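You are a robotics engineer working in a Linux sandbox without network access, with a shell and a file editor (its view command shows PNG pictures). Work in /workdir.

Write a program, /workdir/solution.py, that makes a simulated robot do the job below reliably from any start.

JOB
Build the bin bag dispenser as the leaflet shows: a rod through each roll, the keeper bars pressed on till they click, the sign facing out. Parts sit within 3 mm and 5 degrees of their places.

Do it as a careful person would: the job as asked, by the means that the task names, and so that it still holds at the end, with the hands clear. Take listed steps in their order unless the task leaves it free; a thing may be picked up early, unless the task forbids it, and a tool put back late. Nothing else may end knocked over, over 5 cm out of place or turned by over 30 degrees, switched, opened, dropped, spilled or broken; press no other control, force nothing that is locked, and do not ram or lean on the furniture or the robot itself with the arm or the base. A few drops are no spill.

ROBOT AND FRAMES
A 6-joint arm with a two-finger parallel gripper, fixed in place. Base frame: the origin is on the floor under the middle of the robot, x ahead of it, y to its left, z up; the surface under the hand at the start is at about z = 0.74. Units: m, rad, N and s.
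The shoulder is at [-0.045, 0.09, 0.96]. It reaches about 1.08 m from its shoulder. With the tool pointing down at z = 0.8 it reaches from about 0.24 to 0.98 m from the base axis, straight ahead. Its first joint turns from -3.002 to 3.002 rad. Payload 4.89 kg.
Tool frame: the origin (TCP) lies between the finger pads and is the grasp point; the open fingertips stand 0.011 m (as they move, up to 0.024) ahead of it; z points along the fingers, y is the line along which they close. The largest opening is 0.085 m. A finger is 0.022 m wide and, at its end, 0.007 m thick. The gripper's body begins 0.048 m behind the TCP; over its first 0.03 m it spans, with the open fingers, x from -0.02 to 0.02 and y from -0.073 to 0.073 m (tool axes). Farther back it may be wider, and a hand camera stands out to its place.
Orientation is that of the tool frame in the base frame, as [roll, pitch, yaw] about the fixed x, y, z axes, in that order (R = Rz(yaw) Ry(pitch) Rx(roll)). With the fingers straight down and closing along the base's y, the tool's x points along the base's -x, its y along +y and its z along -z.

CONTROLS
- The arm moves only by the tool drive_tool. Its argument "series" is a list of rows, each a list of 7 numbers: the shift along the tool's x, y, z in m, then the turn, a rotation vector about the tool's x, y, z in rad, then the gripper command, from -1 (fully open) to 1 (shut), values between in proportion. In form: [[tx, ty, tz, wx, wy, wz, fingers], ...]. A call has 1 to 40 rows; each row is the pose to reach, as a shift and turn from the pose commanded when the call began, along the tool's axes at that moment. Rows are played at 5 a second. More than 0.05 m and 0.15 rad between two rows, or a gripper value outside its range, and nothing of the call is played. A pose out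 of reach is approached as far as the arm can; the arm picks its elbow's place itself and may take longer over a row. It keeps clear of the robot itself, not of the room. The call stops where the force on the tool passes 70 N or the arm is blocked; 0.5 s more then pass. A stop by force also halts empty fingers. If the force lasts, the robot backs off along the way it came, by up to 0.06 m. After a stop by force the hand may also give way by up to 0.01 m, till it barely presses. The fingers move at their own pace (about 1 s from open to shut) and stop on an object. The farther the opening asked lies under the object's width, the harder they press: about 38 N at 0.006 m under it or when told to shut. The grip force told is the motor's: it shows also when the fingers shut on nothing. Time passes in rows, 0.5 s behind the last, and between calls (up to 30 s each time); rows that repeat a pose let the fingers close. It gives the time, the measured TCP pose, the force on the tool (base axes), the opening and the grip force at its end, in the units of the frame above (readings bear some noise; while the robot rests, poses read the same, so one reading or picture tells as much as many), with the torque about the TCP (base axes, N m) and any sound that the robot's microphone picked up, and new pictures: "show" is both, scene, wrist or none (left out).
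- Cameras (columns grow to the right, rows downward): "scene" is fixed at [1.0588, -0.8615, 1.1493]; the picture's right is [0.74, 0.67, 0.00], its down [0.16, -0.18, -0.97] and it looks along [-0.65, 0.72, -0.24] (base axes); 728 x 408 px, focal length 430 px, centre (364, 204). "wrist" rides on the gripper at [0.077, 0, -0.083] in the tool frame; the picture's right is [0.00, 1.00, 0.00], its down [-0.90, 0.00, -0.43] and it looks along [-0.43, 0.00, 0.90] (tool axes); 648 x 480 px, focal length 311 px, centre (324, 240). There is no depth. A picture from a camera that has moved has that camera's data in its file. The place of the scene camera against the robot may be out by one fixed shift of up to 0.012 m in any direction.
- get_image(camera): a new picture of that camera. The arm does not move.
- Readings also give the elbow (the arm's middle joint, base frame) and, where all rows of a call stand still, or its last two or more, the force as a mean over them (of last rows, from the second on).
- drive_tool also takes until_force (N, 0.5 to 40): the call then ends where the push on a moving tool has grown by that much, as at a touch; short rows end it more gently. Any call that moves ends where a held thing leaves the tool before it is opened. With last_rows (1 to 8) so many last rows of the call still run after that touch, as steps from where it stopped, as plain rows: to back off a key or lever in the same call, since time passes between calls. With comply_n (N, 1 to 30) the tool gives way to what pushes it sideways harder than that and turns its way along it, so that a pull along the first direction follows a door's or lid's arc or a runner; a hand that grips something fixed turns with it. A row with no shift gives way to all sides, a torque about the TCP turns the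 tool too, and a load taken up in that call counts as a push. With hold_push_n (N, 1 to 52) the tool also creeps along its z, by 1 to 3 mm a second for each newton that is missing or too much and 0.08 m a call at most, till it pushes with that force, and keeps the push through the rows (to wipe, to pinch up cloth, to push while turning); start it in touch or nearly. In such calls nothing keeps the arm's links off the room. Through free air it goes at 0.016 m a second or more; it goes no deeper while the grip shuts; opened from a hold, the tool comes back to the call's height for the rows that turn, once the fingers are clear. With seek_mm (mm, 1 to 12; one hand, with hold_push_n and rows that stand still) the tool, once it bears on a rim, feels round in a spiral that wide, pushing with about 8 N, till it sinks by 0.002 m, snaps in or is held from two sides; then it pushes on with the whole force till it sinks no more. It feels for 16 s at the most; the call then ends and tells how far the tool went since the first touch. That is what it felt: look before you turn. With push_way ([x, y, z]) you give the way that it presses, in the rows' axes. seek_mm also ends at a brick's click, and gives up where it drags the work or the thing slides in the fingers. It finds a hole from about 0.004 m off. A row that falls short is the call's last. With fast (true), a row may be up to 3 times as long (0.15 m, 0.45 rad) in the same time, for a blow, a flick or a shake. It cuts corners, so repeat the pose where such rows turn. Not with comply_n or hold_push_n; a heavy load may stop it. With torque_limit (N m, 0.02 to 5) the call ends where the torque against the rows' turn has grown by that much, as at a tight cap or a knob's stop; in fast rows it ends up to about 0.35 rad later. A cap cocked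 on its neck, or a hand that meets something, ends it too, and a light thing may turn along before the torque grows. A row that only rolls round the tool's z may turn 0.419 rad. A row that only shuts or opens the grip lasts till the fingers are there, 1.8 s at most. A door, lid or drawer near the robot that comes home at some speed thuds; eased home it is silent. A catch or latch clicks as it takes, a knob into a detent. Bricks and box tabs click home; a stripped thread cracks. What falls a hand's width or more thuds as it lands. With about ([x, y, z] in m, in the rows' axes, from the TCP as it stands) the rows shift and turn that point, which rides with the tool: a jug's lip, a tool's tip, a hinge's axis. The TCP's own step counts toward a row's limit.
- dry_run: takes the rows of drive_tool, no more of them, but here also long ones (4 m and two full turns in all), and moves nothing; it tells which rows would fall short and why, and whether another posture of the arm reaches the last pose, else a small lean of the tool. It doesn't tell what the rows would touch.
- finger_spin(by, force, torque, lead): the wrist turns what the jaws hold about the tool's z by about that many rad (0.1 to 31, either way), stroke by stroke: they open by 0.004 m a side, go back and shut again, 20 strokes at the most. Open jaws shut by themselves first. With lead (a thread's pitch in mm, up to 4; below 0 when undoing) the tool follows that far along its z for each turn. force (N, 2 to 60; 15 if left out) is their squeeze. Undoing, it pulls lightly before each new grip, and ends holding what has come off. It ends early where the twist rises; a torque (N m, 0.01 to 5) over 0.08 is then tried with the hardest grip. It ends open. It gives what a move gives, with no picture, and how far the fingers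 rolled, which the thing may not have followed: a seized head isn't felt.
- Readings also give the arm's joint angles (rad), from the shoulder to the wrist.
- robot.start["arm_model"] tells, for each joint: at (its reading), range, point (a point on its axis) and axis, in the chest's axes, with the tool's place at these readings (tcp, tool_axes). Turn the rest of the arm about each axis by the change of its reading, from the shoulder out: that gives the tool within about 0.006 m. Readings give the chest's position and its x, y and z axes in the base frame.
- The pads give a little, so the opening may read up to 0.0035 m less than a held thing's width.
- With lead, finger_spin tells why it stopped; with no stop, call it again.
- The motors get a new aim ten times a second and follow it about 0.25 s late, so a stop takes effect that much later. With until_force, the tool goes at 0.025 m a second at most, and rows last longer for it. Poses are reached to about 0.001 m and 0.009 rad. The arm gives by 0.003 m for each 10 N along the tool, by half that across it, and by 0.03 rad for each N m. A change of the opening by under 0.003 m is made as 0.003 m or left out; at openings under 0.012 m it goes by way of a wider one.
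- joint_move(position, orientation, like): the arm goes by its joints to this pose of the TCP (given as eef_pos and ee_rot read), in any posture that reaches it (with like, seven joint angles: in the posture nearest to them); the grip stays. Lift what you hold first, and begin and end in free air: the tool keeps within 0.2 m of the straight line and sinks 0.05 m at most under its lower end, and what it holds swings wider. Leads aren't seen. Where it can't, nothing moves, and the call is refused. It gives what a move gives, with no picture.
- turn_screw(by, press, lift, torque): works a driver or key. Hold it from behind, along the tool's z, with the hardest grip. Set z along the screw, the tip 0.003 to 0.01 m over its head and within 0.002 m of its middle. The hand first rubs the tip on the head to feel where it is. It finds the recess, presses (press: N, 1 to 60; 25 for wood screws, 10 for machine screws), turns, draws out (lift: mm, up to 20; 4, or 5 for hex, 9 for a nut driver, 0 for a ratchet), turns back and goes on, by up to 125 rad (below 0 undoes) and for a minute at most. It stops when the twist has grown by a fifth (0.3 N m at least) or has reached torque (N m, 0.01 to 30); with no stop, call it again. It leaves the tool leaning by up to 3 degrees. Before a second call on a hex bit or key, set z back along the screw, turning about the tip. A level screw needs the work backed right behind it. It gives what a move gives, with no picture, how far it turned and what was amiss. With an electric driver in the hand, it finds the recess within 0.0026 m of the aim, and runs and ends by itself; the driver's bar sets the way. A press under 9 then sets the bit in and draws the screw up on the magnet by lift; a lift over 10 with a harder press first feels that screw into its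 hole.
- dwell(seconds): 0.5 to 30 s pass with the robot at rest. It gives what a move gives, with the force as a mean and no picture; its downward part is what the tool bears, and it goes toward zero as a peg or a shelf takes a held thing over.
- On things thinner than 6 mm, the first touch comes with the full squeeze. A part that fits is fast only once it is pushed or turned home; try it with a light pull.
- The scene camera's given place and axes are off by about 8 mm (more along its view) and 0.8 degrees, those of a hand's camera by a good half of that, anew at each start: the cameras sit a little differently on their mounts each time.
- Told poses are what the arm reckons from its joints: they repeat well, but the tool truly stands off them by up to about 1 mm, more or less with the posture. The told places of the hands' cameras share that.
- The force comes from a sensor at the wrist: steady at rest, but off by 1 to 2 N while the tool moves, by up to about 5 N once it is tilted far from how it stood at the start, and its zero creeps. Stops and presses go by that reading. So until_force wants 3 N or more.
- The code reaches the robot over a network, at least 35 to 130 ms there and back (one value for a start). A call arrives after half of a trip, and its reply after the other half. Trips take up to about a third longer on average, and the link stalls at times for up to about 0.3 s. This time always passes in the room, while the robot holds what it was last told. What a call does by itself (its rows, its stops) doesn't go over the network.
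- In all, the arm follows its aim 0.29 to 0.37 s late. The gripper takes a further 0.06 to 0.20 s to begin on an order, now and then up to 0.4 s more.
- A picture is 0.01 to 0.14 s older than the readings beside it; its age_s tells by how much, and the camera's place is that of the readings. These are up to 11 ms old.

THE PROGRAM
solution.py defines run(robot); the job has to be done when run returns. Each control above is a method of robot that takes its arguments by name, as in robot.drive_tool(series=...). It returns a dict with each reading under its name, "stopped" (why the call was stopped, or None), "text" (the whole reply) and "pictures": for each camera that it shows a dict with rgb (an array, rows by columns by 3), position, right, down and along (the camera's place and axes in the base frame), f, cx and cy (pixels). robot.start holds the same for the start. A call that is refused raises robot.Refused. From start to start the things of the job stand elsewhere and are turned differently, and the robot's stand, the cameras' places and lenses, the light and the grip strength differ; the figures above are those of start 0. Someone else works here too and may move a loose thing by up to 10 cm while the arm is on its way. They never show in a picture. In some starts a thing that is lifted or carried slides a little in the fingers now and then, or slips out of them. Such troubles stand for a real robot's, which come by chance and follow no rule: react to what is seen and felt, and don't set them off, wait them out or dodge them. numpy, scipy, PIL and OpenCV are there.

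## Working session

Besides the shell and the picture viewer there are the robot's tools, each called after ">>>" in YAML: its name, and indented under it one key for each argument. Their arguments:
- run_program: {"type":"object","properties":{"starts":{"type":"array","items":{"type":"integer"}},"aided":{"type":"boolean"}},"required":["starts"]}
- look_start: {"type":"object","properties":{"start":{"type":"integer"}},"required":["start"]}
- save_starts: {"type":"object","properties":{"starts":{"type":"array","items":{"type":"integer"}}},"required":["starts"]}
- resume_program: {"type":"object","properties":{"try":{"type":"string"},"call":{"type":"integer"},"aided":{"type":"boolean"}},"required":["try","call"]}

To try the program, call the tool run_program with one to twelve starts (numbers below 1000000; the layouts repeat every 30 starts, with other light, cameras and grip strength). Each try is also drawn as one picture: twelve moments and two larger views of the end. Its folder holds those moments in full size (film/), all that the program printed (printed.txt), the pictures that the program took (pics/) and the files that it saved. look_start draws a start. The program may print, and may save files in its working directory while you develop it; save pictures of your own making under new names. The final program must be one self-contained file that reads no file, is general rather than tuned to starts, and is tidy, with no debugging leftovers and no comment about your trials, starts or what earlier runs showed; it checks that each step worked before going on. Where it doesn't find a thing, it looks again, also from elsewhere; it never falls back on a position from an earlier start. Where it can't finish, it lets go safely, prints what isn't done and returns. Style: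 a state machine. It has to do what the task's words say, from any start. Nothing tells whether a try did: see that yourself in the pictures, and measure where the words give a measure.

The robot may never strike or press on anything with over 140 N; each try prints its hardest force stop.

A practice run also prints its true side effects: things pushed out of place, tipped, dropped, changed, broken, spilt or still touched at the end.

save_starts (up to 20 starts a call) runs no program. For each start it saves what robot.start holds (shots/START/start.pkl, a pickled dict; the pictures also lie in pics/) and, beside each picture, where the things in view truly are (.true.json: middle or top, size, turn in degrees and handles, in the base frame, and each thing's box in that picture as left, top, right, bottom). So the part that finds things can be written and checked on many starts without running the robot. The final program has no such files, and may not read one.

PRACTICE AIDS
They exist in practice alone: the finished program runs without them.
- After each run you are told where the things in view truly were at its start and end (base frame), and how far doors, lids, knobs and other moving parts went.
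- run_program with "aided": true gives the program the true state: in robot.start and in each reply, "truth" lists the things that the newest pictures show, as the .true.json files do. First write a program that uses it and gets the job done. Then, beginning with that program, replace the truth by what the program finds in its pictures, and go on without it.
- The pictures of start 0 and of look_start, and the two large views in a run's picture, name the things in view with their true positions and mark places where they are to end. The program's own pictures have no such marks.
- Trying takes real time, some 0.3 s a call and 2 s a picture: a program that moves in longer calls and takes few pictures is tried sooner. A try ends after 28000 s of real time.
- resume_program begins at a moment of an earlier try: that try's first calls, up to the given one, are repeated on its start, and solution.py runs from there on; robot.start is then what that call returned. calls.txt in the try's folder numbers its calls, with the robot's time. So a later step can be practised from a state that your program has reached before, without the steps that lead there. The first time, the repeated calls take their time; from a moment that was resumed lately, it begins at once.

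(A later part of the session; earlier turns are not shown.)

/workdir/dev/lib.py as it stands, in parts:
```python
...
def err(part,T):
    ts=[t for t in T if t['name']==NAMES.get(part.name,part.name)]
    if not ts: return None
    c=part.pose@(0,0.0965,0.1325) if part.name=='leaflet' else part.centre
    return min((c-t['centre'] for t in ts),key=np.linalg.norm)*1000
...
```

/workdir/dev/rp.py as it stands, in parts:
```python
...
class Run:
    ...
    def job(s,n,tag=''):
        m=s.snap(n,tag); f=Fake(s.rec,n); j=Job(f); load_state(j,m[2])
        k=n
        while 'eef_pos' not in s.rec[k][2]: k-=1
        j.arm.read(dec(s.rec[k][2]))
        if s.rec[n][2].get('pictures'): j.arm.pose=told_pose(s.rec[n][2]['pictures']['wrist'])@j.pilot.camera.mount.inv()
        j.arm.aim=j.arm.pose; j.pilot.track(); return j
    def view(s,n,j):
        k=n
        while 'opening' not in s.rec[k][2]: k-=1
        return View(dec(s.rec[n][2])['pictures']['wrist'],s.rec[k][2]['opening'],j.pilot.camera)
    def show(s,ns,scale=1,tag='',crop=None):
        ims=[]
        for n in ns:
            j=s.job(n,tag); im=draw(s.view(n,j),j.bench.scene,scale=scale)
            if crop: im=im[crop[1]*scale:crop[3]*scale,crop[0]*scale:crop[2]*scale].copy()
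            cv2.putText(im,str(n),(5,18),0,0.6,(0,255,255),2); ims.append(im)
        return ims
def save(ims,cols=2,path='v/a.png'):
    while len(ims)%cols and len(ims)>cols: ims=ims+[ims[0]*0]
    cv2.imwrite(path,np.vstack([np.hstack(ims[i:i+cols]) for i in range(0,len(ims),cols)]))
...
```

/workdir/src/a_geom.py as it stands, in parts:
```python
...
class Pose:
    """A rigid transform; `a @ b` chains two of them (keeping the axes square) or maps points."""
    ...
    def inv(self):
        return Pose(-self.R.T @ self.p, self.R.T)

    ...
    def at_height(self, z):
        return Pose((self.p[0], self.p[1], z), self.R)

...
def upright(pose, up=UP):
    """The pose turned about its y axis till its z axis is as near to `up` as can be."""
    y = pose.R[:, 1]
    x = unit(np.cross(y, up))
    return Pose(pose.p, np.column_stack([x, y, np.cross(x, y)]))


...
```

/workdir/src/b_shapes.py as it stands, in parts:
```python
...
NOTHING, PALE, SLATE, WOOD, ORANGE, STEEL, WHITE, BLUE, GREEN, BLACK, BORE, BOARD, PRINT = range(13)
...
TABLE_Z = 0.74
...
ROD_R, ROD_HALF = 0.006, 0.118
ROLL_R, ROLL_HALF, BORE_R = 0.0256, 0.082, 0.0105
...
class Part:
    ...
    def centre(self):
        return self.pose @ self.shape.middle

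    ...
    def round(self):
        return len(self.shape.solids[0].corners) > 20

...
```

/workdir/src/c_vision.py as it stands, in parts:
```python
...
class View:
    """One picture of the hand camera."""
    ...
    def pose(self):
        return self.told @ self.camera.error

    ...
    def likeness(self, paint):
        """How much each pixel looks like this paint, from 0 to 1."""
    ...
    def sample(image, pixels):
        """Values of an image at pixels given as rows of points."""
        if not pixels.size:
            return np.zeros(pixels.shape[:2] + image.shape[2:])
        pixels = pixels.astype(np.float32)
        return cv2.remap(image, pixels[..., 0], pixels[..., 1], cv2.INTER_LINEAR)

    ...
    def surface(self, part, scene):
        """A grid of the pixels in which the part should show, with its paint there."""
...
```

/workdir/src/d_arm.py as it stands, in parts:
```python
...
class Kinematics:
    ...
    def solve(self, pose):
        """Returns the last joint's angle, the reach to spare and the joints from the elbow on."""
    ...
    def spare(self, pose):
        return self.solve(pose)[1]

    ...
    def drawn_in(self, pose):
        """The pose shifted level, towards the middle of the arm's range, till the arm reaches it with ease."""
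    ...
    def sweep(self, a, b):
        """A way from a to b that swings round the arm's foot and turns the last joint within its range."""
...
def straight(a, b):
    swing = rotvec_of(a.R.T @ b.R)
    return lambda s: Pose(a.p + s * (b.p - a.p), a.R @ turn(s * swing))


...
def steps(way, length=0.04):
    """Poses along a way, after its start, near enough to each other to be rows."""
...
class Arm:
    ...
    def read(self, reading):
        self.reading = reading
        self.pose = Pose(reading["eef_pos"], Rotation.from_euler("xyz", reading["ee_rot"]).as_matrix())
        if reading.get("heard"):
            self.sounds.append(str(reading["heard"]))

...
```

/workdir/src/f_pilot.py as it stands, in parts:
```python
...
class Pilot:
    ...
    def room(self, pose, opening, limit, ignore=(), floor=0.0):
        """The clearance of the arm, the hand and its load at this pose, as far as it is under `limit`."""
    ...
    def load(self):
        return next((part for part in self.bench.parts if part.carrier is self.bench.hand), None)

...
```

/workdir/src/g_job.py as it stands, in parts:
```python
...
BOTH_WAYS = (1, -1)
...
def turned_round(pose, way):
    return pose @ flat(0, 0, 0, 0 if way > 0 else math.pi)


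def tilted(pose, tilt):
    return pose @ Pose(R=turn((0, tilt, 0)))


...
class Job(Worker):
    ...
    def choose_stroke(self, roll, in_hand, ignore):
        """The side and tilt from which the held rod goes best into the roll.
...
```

>>> run_program:
  starts: [2,3,4,5,6,7]
  aided: true

```text
start 2: the program ran to its end; ended at 673 s after 360 calls; force stops 0; side effects: none; picture: runs/018_start2/film.png
truly, at the start (base frame, m): dispenser base middle [0.449, 0.497, 0.752], turned -36.0 degrees; side plate middle [0.571, 0.354, 0.779], turned -42.0 degrees; side plate middle [0.605, 0.324, 0.779], turned -42.0 degrees; rod middle [0.287, 0.69, 0.76], turned -47.0 degrees; black bag roll middle [0.162, 0.746, 0.822], turned 136.0 degrees; rod middle [0.315, 0.661, 0.76], turned -47.0 degrees; green bag roll middle [0.269, 0.915, 0.822], turned 10.0 degrees; rod middle [0.342, 0.631, 0.76], turned -47.0 degrees; blue bag roll middle [0.067, 0.7, 0.822], turned 100.0 degrees; colour sign middle [0.639, 0.294, 0.764], turned -132.0 degrees; keeper bar middle [0.671, 0.235, 0.748], turned 140.0 degrees; keeper bar middle [0.714, 0.178, 0.748], turned 128.0 degrees; rod rest middle [0.315, 0.66, 0.751], turned 43.0 degrees
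truly, at the end (base frame, m): dispenser base middle [0.45, 0.497, 0.752], turned -36.0 degrees; side plate middle [0.533, 0.451, 0.781], turned -36.0 degrees; side plate middle [0.378, 0.561, 0.781], turned -36.0 degrees; rod middle [0.416, 0.447, 0.796], turned -126.0 degrees; black bag roll middle [0.415, 0.447, 0.792], turned 55.0 degrees; rod middle [0.498, 0.564, 0.796], turned 54.0 degrees; green bag roll middle [0.456, 0.506, 0.792], turned 55.0 degrees; rod middle [0.457, 0.505, 0.796], turned -125.0 degrees; blue bag roll middle [0.498, 0.566, 0.792], turned -126.0 degrees; colour sign middle [0.639, 0.293, 0.764], turned -132.0 degrees; keeper bar middle [0.533, 0.451, 0.815], turned 144.0 degrees; keeper bar middle [0.378, 0.561, 0.815], turned 144.0 degrees; plate rack middle [0.606, 0.323, 0.75], turned -42.0 degrees
Setback while trying to stand the sign in its slot: the print on the sign cannot be made out
done: ['side plate', 'black roll', 'side plate', 'keeper bar', 'green roll', 'keeper bar', 'blue roll']

start 3: the program ran to its end; ended at 84 s after 32 calls; force stops 0; side effects: none; picture: runs/018_start3/film.png
truly, at the start (base frame, m): dispenser base middle [0.456, 0.56, 0.752], turned -56.0 degrees; side plate middle [0.575, 0.433, 0.779], turned -44.0 degrees; side plate middle [0.608, 0.402, 0.779], turned -44.0 degrees; rod middle [0.264, 0.745, 0.76], turned -42.0 degrees; black bag roll middle [0.145, 0.755, 0.822], turned 38.0 degrees; rod middle [0.293, 0.718, 0.76], turned -42.0 degrees; green bag roll middle [0.245, 0.902, 0.822], turned -72.0 degrees; rod middle [0.323, 0.692, 0.76], turned -42.0 degrees; blue bag roll middle [0.104, 0.836, 0.822], turned 149.0 degrees; colour sign middle [0.64, 0.371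, 0.764], turned -134.0 degrees; keeper bar middle [0.706, 0.328, 0.748], turned -42.0 degrees; keeper bar middle [0.721, 0.28, 0.748], turned 138.0 degrees; plate rack middle [0.608, 0.402, 0.75], turned -44.0 degrees
truly, at the end (base frame, m): dispenser base middle [0.456, 0.56, 0.752], turned -56.0 degrees; side plate middle [0.574, 0.432, 0.779], turned -44.0 degrees; side plate middle [0.608, 0.402, 0.779], turned -44.0 degrees; rod middle [0.264, 0.745, 0.76], turned -42.0 degrees; black bag roll middle [0.145, 0.755, 0.822], turned 38.0 degrees; rod middle [0.293, 0.718, 0.76], turned -42.0 degrees; green bag roll middle [0.245, 0.902, 0.822], turned -72.0 degrees; rod middle [0.323, 0.692, 0.76], turned -42.0 degrees; blue bag roll middle [0.104, 0.836, 0.822], turned 149.0 degrees; colour sign middle [0.64, 0.371, 0.764], turned -134.0 degrees; keeper bar middle [0.706, 0.328, 0.748], turned -42.0 degrees; keeper bar middle [0.721, 0.28, 0.748], turned 138.0 degrees; plate rack middle [0.608, 0.402, 0.75], turned -44.0 degrees; dispenser leaflet middle [0.661, 0.741, 0.873], turned -46.0 degrees; rod rest middle [0.294, 0.718, 0.751], turned 48.0 degrees
Setback while trying to stand a side plate in its channel: the arm was held up on its way
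done: []

start 4: the program ran to its end; ended at 682 s after 362 calls; force stops 0; side effects: none; picture: runs/018_start4/film.png
truly, at the start (base frame, m): dispenser base middle [0.448, 0.47, 0.752], turned -44.0 degrees; side plate middle [0.546, 0.358, 0.779], turned -45.0 degrees; side plate middle [0.578, 0.326, 0.779], turned -45.0 degrees; rod middle [0.236, 0.661, 0.76], turned -42.0 degrees; black bag roll middle [0.102, 0.695, 0.822], turned -103.0 degrees; rod middle [0.266, 0.634, 0.76], turned -42.0 degrees; green bag roll middle [0.317, 0.871, 0.822], turned -31.0 degrees; rod middle [0.296, 0.608, 0.76], turned -42.0 degrees; blue bag roll middle [0.21, 0.751, 0.822], turned -64.0 degrees; colour sign middle [0.61, 0.295, 0.764], turned -135.0 degrees; keeper bar middle [0.702, 0.289, 0.748], turned -31.0 degrees; keeper bar middle [0.709, 0.152, 0.748], turned 151.0 degrees; plate rack middle [0.578, 0.326, 0.75], turned -45.0 degrees
truly, at the end (base frame, m): dispenser base middle [0.448, 0.47, 0.752], turned -44.0 degrees; side plate middle [0.523, 0.412, 0.781], turned -44.0 degrees; side plate middle [0.387, 0.544, 0.781], turned -44.0 degrees; rod middle [0.405, 0.426, 0.796], turned 46.0 degrees; black bag roll middle [0.405, 0.426, 0.792], turned -134.0 degrees; rod middle [0.505, 0.53, 0.796], turned -134.0 degrees; green bag roll middle [0.454, 0.477, 0.792], turned 46.0 degrees; rod middle [0.455, 0.478, 0.796], turned -134.0 degrees; blue bag roll middle [0.505, 0.53, 0.792], turned 46.0 degrees; colour sign middle [0.609, 0.295, 0.764], turned -135.0 degrees; keeper bar middle [0.387, 0.544, 0.815], turned 136.0 degrees; keeper bar middle [0.523, 0.412, 0.815], turned 136.0 degrees; plate rack middle [0.577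, 0.327, 0.75], turned -45.0 degrees; dispenser leaflet middle [0.606, 0.648, 0.873], turned -45.0 degrees
Setback while trying to stand the sign in its slot: the print on the sign cannot be made out
done: ['side plate', 'black roll', 'side plate', 'keeper bar', 'green roll', 'keeper bar', 'blue roll']

start 5: the program ran to its end; ended at 668 s after 354 calls; force stops 0; side effects: none; picture: runs/018_start5/film.png
truly, at the start (base frame, m): dispenser base middle [0.564, 0.43, 0.752], turned -43.0 degrees; side plate middle [0.668, 0.322, 0.779], turned -45.0 degrees; side plate middle [0.7, 0.29, 0.779], turned -45.0 degrees; rod middle [0.368, 0.63, 0.76], turned -33.0 degrees; black bag roll middle [0.254, 0.512, 0.822], turned -140.0 degrees; rod middle [0.402, 0.609, 0.76], turned -33.0 degrees; green bag roll middle [0.496, 0.802, 0.822], turned 87.0 degrees; rod middle [0.436, 0.587, 0.76], turned -33.0 degrees; blue bag roll middle [0.257, 0.698, 0.822], turned -73.0 degrees; colour sign middle [0.732, 0.258, 0.764], turned -135.0 degrees; keeper bar middle [0.781, 0.208, 0.748], turned -48.0 degrees; keeper bar middle [0.841, 0.124, 0.748], turned -75.0 degrees; slide clicker middle [0.124, 0.76, 0.749], turned -49.0 degrees; travel mouse middle [0.039, 0.81, 0.754], turned -40.0 degrees; notepad middle [0.219, 0.849, 0.75], turned -35.0 degrees; rod rest middle [0.403, 0.608, 0.751], turned 57.0 degrees
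truly, at the end (base frame, m): dispenser base middle [0.564, 0.43, 0.752], turned -43.0 degrees; side plate middle [0.639, 0.371, 0.781], turned -44.0 degrees; side plate middle [0.501, 0.502, 0.781], turned -43.0 degrees; rod middle [0.52, 0.385, 0.796], turned 46.0 degrees; black bag roll middle [0.521, 0.385, 0.792], turned -134.0 degrees; rod middle [0.619, 0.489, 0.796], turned 46.0 degrees; green bag roll middle [0.571, 0.437, 0.792], turned 47.0 degrees; rod middle [0.572, 0.436, 0.796], turned -133.0 degrees; blue bag roll middle [0.619, 0.489, 0.792], turned 46.0 degrees; colour sign middle [0.732, 0.258, 0.764], turned -135.0 degrees; keeper bar middle [0.639, 0.371, 0.815], turned -44.0 degrees; keeper bar middle [0.501, 0.502, 0.815], turned -44.0 degrees; plate rack middle [0.7, 0.29, 0.75], turned -45.0 degrees; dispenser leaflet middle [0.744, 0.627, 0.873], turned -50.0 degrees
Setback while trying to stand the sign in its slot: the print on the sign cannot be made out
done: ['side plate', 'black roll', 'side plate', 'keeper bar', 'green roll', 'keeper bar', 'blue roll']

start 6: the program ran to its end; ended at 372 s after 177 calls; force stops 0; side effects: bd rod2 is still touched; picture: runs/018_start6/film.png
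truly, at the start (base frame, m): dispenser base middle [0.391, 0.363, 0.752], turned -42.0 degrees; side plate middle [0.523, 0.262, 0.779], turned -50.0 degrees; side plate middle [0.552, 0.228, 0.779], turned -50.0 degrees; rod middle [0.193, 0.516, 0.76], turned -31.0 degrees; black bag roll middle [0.091, 0.629, 0.822], turned 103.0 degrees; rod middle [0.227, 0.495, 0.76], turned -31.0 degrees; green bag roll middle [0.19, 0.693, 0.822], turned 135.0 degrees; rod middle [0.262, 0.474, 0.76], turned -31.0 degrees; blue bag roll middle [0.039, 0.532, 0.822], turned 130.0 degrees; colour sign middle [0.581, 0.193, 0.764], turned -140.0 degrees; keeper bar middle [0.699, 0.179, 0.748], turned -41.0 degrees; keeper bar middle [0.717, 0.07, 0.748], turned -58.0 degrees; plate rack middle [0.552, 0.228, 0.75], turned -50.0 degrees
truly, at the end (base frame, m): dispenser base middle [0.391, 0.363, 0.752], turned -42.0 degrees; side plate middle [0.469, 0.306, 0.781], turned -43.0 degrees; side plate middle [0.328, 0.435, 0.781], turned -42.0 degrees; rod middle [0.193, 0.516, 0.76], turned -31.0 degrees; black bag roll middle [0.091, 0.629, 0.822], turned 103.0 degrees; rod middle [0.447, 0.424, 0.796], turned -132.0 degrees; green bag roll middle [0.524, 0.233, 0.782], turned 130.0 degrees; rod middle [0.595, 0.181, 0.989], turned 159.0 degrees; blue bag roll middle [0.445, 0.424, 0.792], turned -132.0 degrees; colour sign middle [0.581, 0.193, 0.764], turned -140.0 degrees; keeper bar middle [0.699, 0.179, 0.748], turned -41.0 degrees; keeper bar middle [0.717, 0.07, 0.748], turned -58.0 degrees; plate rack middle [0.552, 0.228, 0.75], turned -50.0 degrees
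Setback while trying to thread a rod into the roll: there is no clear way for the hand
done: ['side plate', 'side plate', 'blue roll']

start 7: the program ran to its end; ended at 224 s after 107 calls; force stops 0; side effects: bd rod1 is still touched; picture: runs/018_start7/film.png
truly, at the start (base frame, m): dispenser base middle [0.382, 0.447, 0.752], turned 138.0 degrees; side plate middle [0.522, 0.36, 0.779], turned -42.0 degrees; side plate middle [0.556, 0.33, 0.779], turned -42.0 degrees; rod middle [0.225, 0.653, 0.76], turned -50.0 degrees; black bag roll middle [0.325, 0.819, 0.822], turned -144.0 degrees; rod middle [0.251, 0.622, 0.76], turned -50.0 degrees; green bag roll middle [0.115, 0.776, 0.822], turned 66.0 degrees; rod middle [0.276, 0.591, 0.76], turned -50.0 degrees; blue bag roll middle [0.049, 0.659, 0.822], turned 164.0 degrees; colour sign middle [0.589, 0.3, 0.764], turned -132.0 degrees; keeper bar middle [0.614, 0.173, 0.748], turned -40.0 degrees; keeper bar middle [0.703, 0.134, 0.748], turned -21.0 degrees; plate rack middle [0.556, 0.33, 0.75], turned -42.0 degrees; rod rest middle [0.252, 0.621, 0.751], turned 40.0 degrees; dispenser leaflet middle [0.627, 0.611, 0.873], turned -42.0 degrees
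truly, at the end (base frame, m): dispenser base middle [0.382, 0.447, 0.752], turned 138.0 degrees; side plate middle [0.305, 0.503, 0.781], turned -42.0 degrees; side plate middle [0.446, 0.375, 0.781], turned -42.0 degrees; rod middle [0.225, 0.653, 0.76], turned -50.0 degrees; black bag roll middle [0.325, 0.819, 0.822], turned -144.0 degrees; rod middle [0.41, 0.208, 0.774], turned 139.0 degrees; green bag roll middle [0.115, 0.776, 0.822], turned 66.0 degrees; rod middle [0.276, 0.591, 0.76], turned -50.0 degrees; blue bag roll middle [0.547, 0.354, 0.782], turned 138.0 degrees; colour sign middle [0.589, 0.3, 0.764], turned -132.0 degrees; keeper bar middle [0.614, 0.173, 0.748], turned -40.0 degrees; keeper bar middle [0.703, 0.134, 0.748], turned -21.0 degrees; plate rack middle [0.556, 0.33, 0.75], turned -42.0 degrees
Setback while trying to thread a rod into the roll: the rod missed the bore
done: ['side plate', 'side plate']
```

```bash
cd /workdir; for s in 2 3 4 5 6 7; do echo "--- $s"; dev/lg 18_$s | grep -B7 -A1 '^!!\|Traceback' | tail -12; done
```

```text
--- 2
  seen#356 keeper bar True 100/100/97 err [-1.1, -0.8, -0.5] tilt 0
  seated True 100/100/97 err [-1.1, -0.8, -0.5] tilt 0
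== SIGN 356 t 661.9 cpu 131
  seen#358 plate rack True 100/100/96 err [0.3, -0.3, 0.3] tilt 0
  seen#358 sign True 100/100/94 err [0.3, -0.2, 0.3] tilt 0
  seen#360 plate rack True 71/97/92 err [0.1, 0.2, 0.3] tilt 0
  seen#360 sign True 100/100/96 err [-0.5, -0.1, 0.3] tilt 0
!! the print on the sign cannot be made out
--- 3
  cal [-1.2 -1.1  5.5] [ 4.5 -1.6  9.4] 0.7409
== PLATE 24 t 39.9 cpu 55
  seen#26 plate rack True 73/72/89 err [-0.4, 0.2, 0.9] tilt 0
  seen#26 side plate True 84/100/95 err [-0.1, 0.3, 0.9] tilt 0
  one#28 plate rack True [0.87, 0.72, 0.89] err [-0.7, 0.4, 0.9] tilt 0
    .30 t=81.3 8r 7 [0.5501, 0.408, 0.8152] F[0.3, 0.8, 1.0] o=0.0224
    .32 t=84.2 3r  [0.5505, 0.4075, 0.8454] F[-0.3, 0.5, -0.1] o=0.0 STOP stopped in row 3: the held thing left the tool; the commande
!! the arm was held up on its way
--- 4
  seen#358 keeper bar True 100/100/91 err [-0.3, 1.1, 0.2] tilt 0
  seated True 100/100/92 err [-0.3, 1.1, 0.2] tilt 0
== SIGN 358 t 670.8 cpu 124
  seen#360 plate rack True 100/100/97 err [-0.4, 1.0, 1.0] tilt 0
  seen#360 sign True 100/100/98 err [-0.6, 0.8, 1.0] tilt 0
  seen#362 plate rack True 60/89/92 err [-0.2, 1.2, 1.0] tilt 0
  seen#362 sign True 100/100/97 err [0.3, -0.9, 1.0] tilt 0
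!! the print on the sign cannot be made out
--- 5
  seen#350 keeper bar True 100/100/94 err [-0.9, 0.1, -0.9] tilt 0
  seated True 100/100/94 err [-0.8, 0.1, -0.9] tilt 0
== SIGN 350 t 657.0 cpu 133
  seen#352 plate rack True 97/100/97 err [0.5, -0.8, -0.2] tilt 0
  seen#352 sign True 100/100/97 err [0.3, -1.0, -0.2] tilt 0
  seen#354 plate rack True 60/93/85 err [0.8, -1.0, -0.2] tilt 0
  seen#354 sign True 100/100/98 err [-0.6, 1.4, -0.2] tilt 0
!! the print on the sign cannot be made out
--- 6
== THREAD 165 t 347.5 cpu 81
  seen#167 rod rest True 87/75/82 err [-0.4, -0.4, 1.1] tilt 0
  one#169 rod rest True [0.63, 0.74, 0.94] err [-0.8, -0.3, 1.1] tilt 0
    .171 t=359.5 8r 7 [0.238, 0.4379, 0.7783] F[1.1, 0.2, 0.5] o=0.0224
  load#175 rod 80/88/99 [-31.7, 0.0, 34.9] pitch 25.0 slope 0.3 err [-0.0, -0.1, 1.1] tilt 90
  seen#177 plate rack True 86/96/79 err [0.3, -0.3, 1.1] tilt 0
  seen#177 green roll True 100/99/99 err [-0.4, -0.3, 0.9] tilt 90
!! there is no clear way for the hand
--- 7
    .93 t=198.0 8r 7 [0.2188, 0.5952, 0.7737] F[1.2, -0.1, 0.3] o=0.0223
  load#97 rod 63/71/98 [-29.6, 0.1, 31.4] pitch 29.9 slope -0.3 err [-0.3, -0.5, 1.4] tilt 90
  seen#99 plate rack True 65/100/78 err [-0.9, 0.6, 0.9] tilt 0
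  seen#99 blue roll True 100/99/94 err [-0.1, 1.3, 0.7] tilt 90
  load#102 rod 93/100/86 [-30.0, 0.2, 32.0] pitch 29.6 slope 0.2 err [0.6, 0.4, 0.9] tilt 90
  load#104 rod 93/100/86 [-30.0, 0.2, 32.0] pitch 29.6 slope 0.2 err [-0.1, 0.5, 0.4] tilt 90
    .106 t=224.1 9r 6 [0.3872, 0.1725, 0.786] F[-0.6, -0.8, -0.8] o=0.0115
!! the rod missed the bore
```

```bash
cd /workdir; python - <<'E'
exec(open('dev/rp.py').read())
R=Run('18_2'); j=R.job(358,'seen sign'); v=R.view(358,j); s=j.bench.sign
px,pa=v.surface(s,j.bench.scene); print(Counter(pa.tolist())); f=View.sample(v.likeness(BLUE)+v.likeness(GREEN),px[None,pa==PRINT]); print(f.sum(),f.size)
save(R.show([358,360],tag='seen sign')+Run('18_7').show([104,107]))
E
```

```text
Counter({12: 130, 6: 86})
5.955789 130
```

View /workdir/v/a.png

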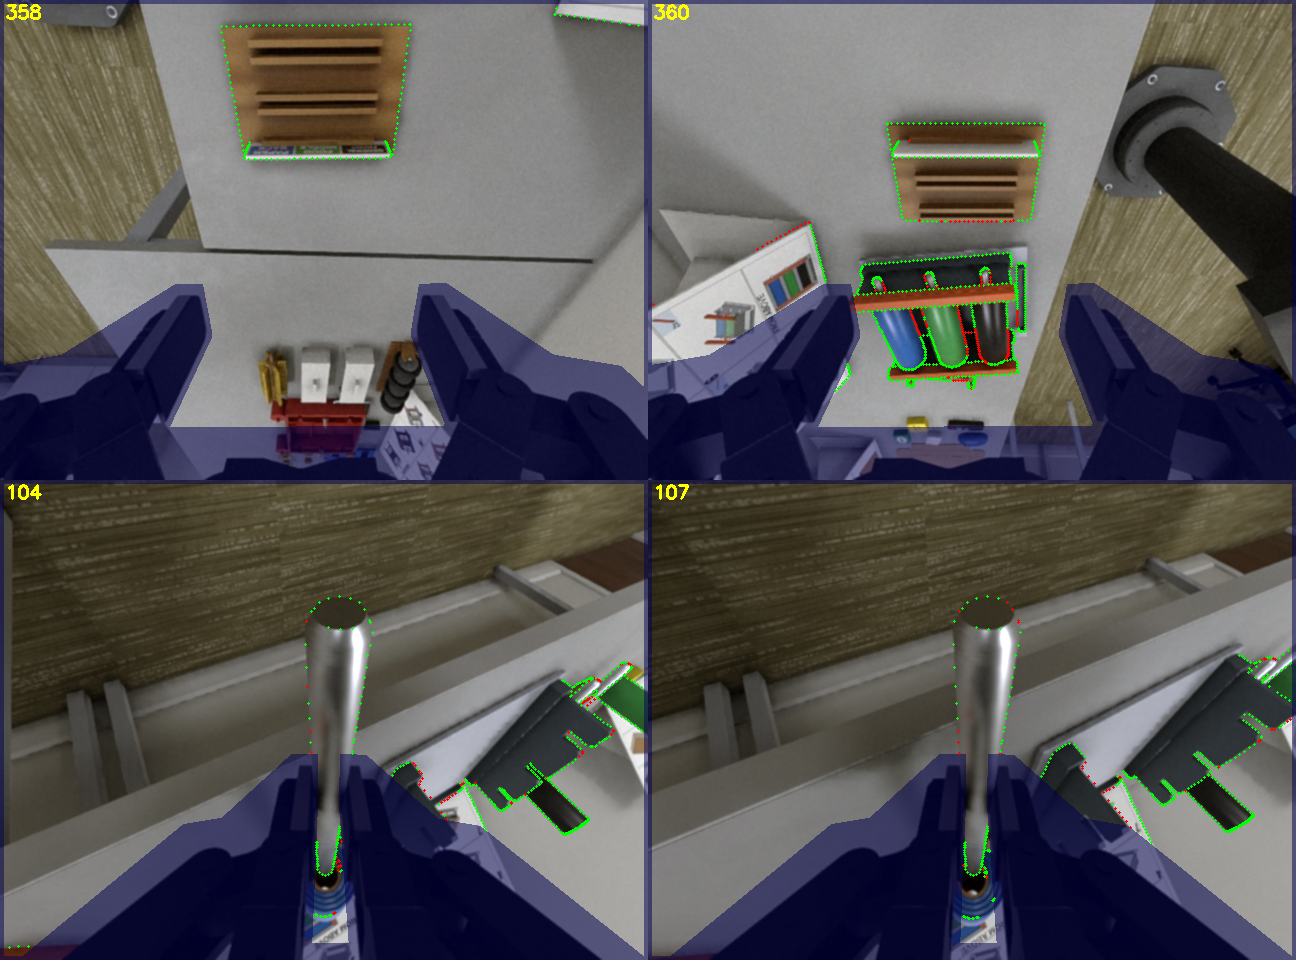

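```bash
cd /workdir; python - <<'E'
exec(open('dev/rp.py').read())
R=Run('18_7')
for n in (99,102,104,107):
    j=R.job(n); T=R.rec[n][2]['truth']; b=j.bench
    print(n,b.rolls[0].centre.round(4),err(b.rolls[0],T),(j.pilot.load.pose@(0,ROD_HALF,0)).round(4),j.arm.pose.R[2].round(2))
save(R.show([102,104],scale=6,crop=(280,320,380,470)))
E
for r in 18_2 18_4 18_5 18_6; do dev/lg $r | grep "r 6 "; done
```

```text
99 [0.5268 0.3321 0.7827] [0.77008247 1.07049569 0.72040813] [0.6847 0.2484 0.919 ] [ 0.15  0.   -0.99]
102 [0.5268 0.3321 0.7827] [0.77008247 1.07049569 0.72040813] [0.4647 0.2626 0.7818] [-0.43  0.5  -0.75]
104 [0.5255 0.3332 0.7785] [-0.47913783  2.18577699 -3.48803585] [0.466  0.2652 0.7787] [-0.43  0.5  -0.75]
107 [0.5685 0.3854 0.7749] [21.47912935 31.36085505 -7.06637521] [0.4892 0.2963 0.7749] [-0.43  0.5  -0.75]
    .112 t=223.9 9r 6 [0.4373, 0.1648, 0.794] F[-0.8, -3.2, -1.0] o=0.0115
    .190 t=372.3 9r 6 [0.436, 0.1629, 0.7971] F[-0.6, -2.9, -1.6] o=0.0115
    .268 t=512.7 9r 6 [0.4484, 0.1769, 0.7994] F[-0.6, -3.2, -1.3] o=0.0115
    .112 t=215.1 9r 6 [0.4046, 0.1734, 0.793] F[-1.4, -0.1, -3.7] o=0.0115
    .190 t=365.5 9r 6 [0.4049, 0.1692, 0.7982] F[-2.2, -0.3, -3.4] o=0.0115
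    .268 t=513.8 9r 6 [0.4049, 0.1721, 0.7968] F[-1.4, -0.3, -3.2] o=0.0115
    .106 t=209.5 9r 6 [0.5198, 0.1404, 0.7952] F[0.2, -1.1, -1.4] o=0.0118
    .184 t=360.4 9r 6 [0.5173, 0.1381, 0.7979] F[0.1, -1.2, -1.3] o=0.0115
    .262 t=503.4 9r 6 [0.5183, 0.1405, 0.7981] F[0.8, -0.7, -1.3] o=0.0118
    .106 t=222.5 9r 6 [0.6867, 0.3655, 0.7971] F[0.1, -1.0, -1.1] o=0.0115
```

View /workdir/v/a.png

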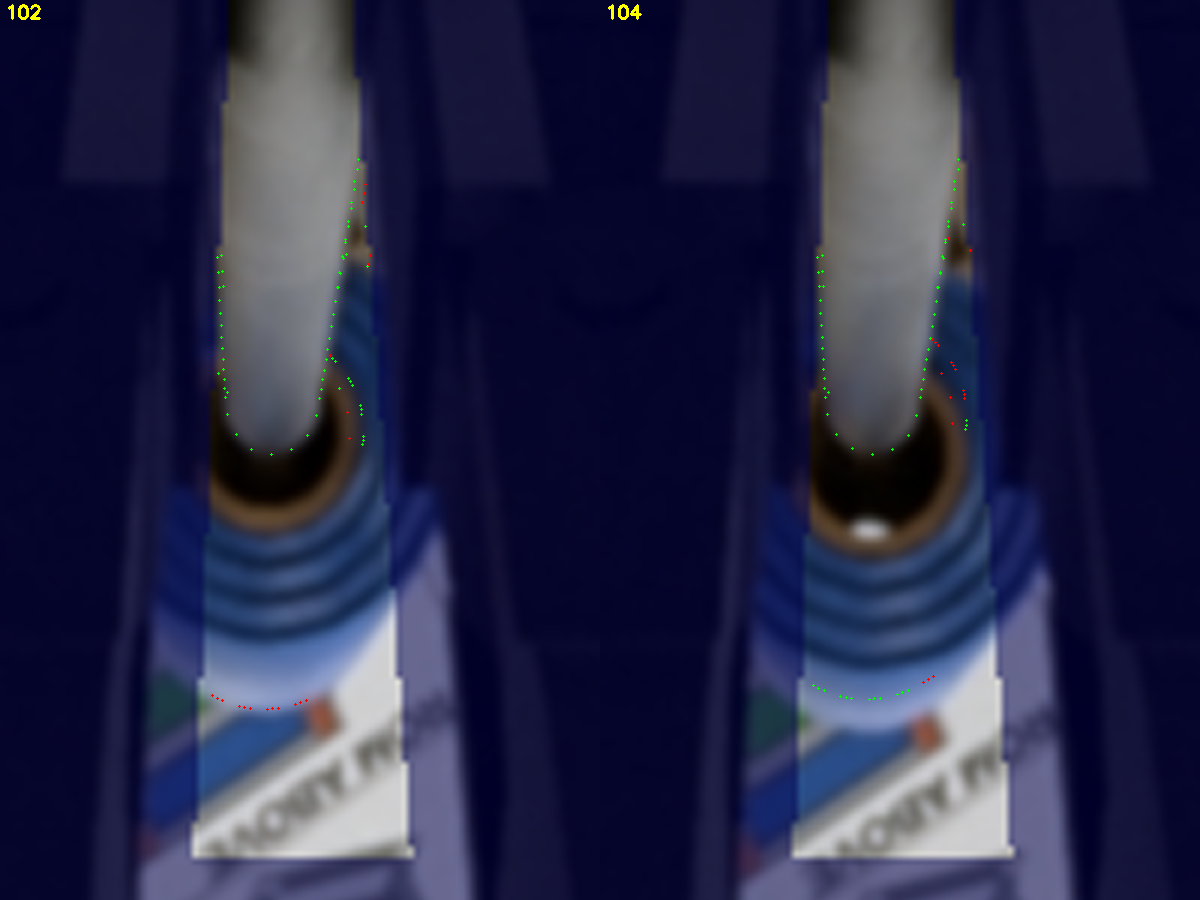

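```bash
cd /workdir; python - <<'E'
exec(open('dev/rp.py').read())
R=Run('18_6'); j=R.job(177); b=j.bench; roll=b.rolls[1]; rod=j.pilot.load; P=j.pilot; kin=P.kinematics
t,mouth=j.choose_stroke(roll,rod.local,[roll,rod]); print(t)
goal=mouth@Pose((0,-0.02-ROD_HALF,0))@rod.local.inv(); print(goal.p,goal.R[:,2],kin.solve(goal)[:2],P.room(goal,0.012,0.02),kin.solve(j.arm.aim)[:2],j.arm.aim.p)
here=j.arm.aim
for rise in (0.2,0.29,0.42):
    over=[kin.drawn_in(p.at_height(max(p.p[2],TABLE_Z+rise))) for p in (here,goal)]
    for nm,way in (('up',straight(here,over[0])),('sweep',kin.sweep(*over)),('down',straight(over[1],goal))):
        ps=steps(way,0.02); print(rise,nm,[ (round(kin.spare(p)*1000),round(P.room(p,0.012,0.02,floor=0.173*(nm=='sweep'))*1000)) for p in ps][::2])
for way in BOTH_WAYS:
  for tilt in range(-50,51,10):
    m=tilted(turned_round(upright(roll.pose), way), math.radians(tilt)) @ Pose((0, -ROLL_HALF, 0))
    ps=[m @ Pose((0, d - ROD_HALF, 0)) @ rod.local.inv() for d in (-0.012,0.06,0.135)]
    print(way,tilt,[(round(kin.spare(p)*1000),round(P.room(p,0.02,0.02,[roll,rod])*1000)) for p in ps])
E
```

```text
0.6166962241270879
[0.72801232 0.3993914  0.80072848] [-0.42588239 -0.1502692  -0.89221262] (2.771317396774232, np.float64(0.017984678422111378)) 0.01979999999999997 (0.699222879324192, 0.16092452892927323) [0.57399916 0.19614929 1.0288    ]
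0.2 up [(161, 20)]
0.2 sweep [(181, -1), (207, -11), (173, -16), (138, -15), (102, -11), (65, -5), (27, 0)]
0.2 down [(10, 20), (14, 20), (17, 20), (18, 17)]
0.29 up [(161, 20)]
0.29 sweep [(177, 7), (204, 9), (170, 17), (136, 20), (101, 20), (66, 20), (31, 20)]
0.29 down [(16, 20), (21, 20), (24, 20), (25, 20), (23, 20), (20, 15)]
0.42 up [(157, 20), (152, 20), (150, 20), (151, 20)]
0.42 sweep [(159, 20), (137, 20), (114, 20), (91, 20), (68, 20), (45, 20), (22, 20)]
0.42 down [(15, 20), (23, 20), (27, 20), (27, 20), (27, 20), (27, 20), (27, 20), (27, 20), (27, 20), (22, 13)]
1 -50 [(-53, 20), (18, 20), (86, 5)]
1 -40 [(-79, -69), (-13, 20), (63, 6)]
1 -30 [(-99, -264), (-34, 20), (50, 6)]
1 -20 [(-116, 20), (-43, 20), (45, 13)]
1 -10 [(-102, 20), (-36, 20), (48, 20)]
1 0 [(-70, 20), (-16, 20), (60, 20)]
1 10 [(-35, 20), (11, 20), (77, 20)]
1 20 [(2, 20), (42, 20), (99, 20)]
1 30 [(39, 20), (75, 20), (126, 20)]
1 40 [(76, 20), (109, 20), (155, 20)]
1 50 [(111, 20), (143, 20), (185, 20)]
-1 -50 [(-31, 20), (37, 20), (100, 6)]
-1 -40 [(-13, 20), (55, 20), (82, 10)]
-1 -30 [(2, 20), (61, 20), (66, 13)]
-1 -20 [(15, 20), (46, 20), (50, 15)]
-1 -10 [(26, 20), (31, 20), (35, 17)]
-1 0 [(14, 20), (17, 20), (20, 19)]
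-1 10 [(0, -8), (2, 0), (6, 17)]
-1 20 [(-14, -39), (-12, -31), (-9, 14)]
-1 30 [(-8, -50), (-10, -60), (-13, 4)]
-1 40 [(8, -60), (7, -61), (5, -10)]
-1 50 [(28, -59), (27, -70), (25, -27)]
```

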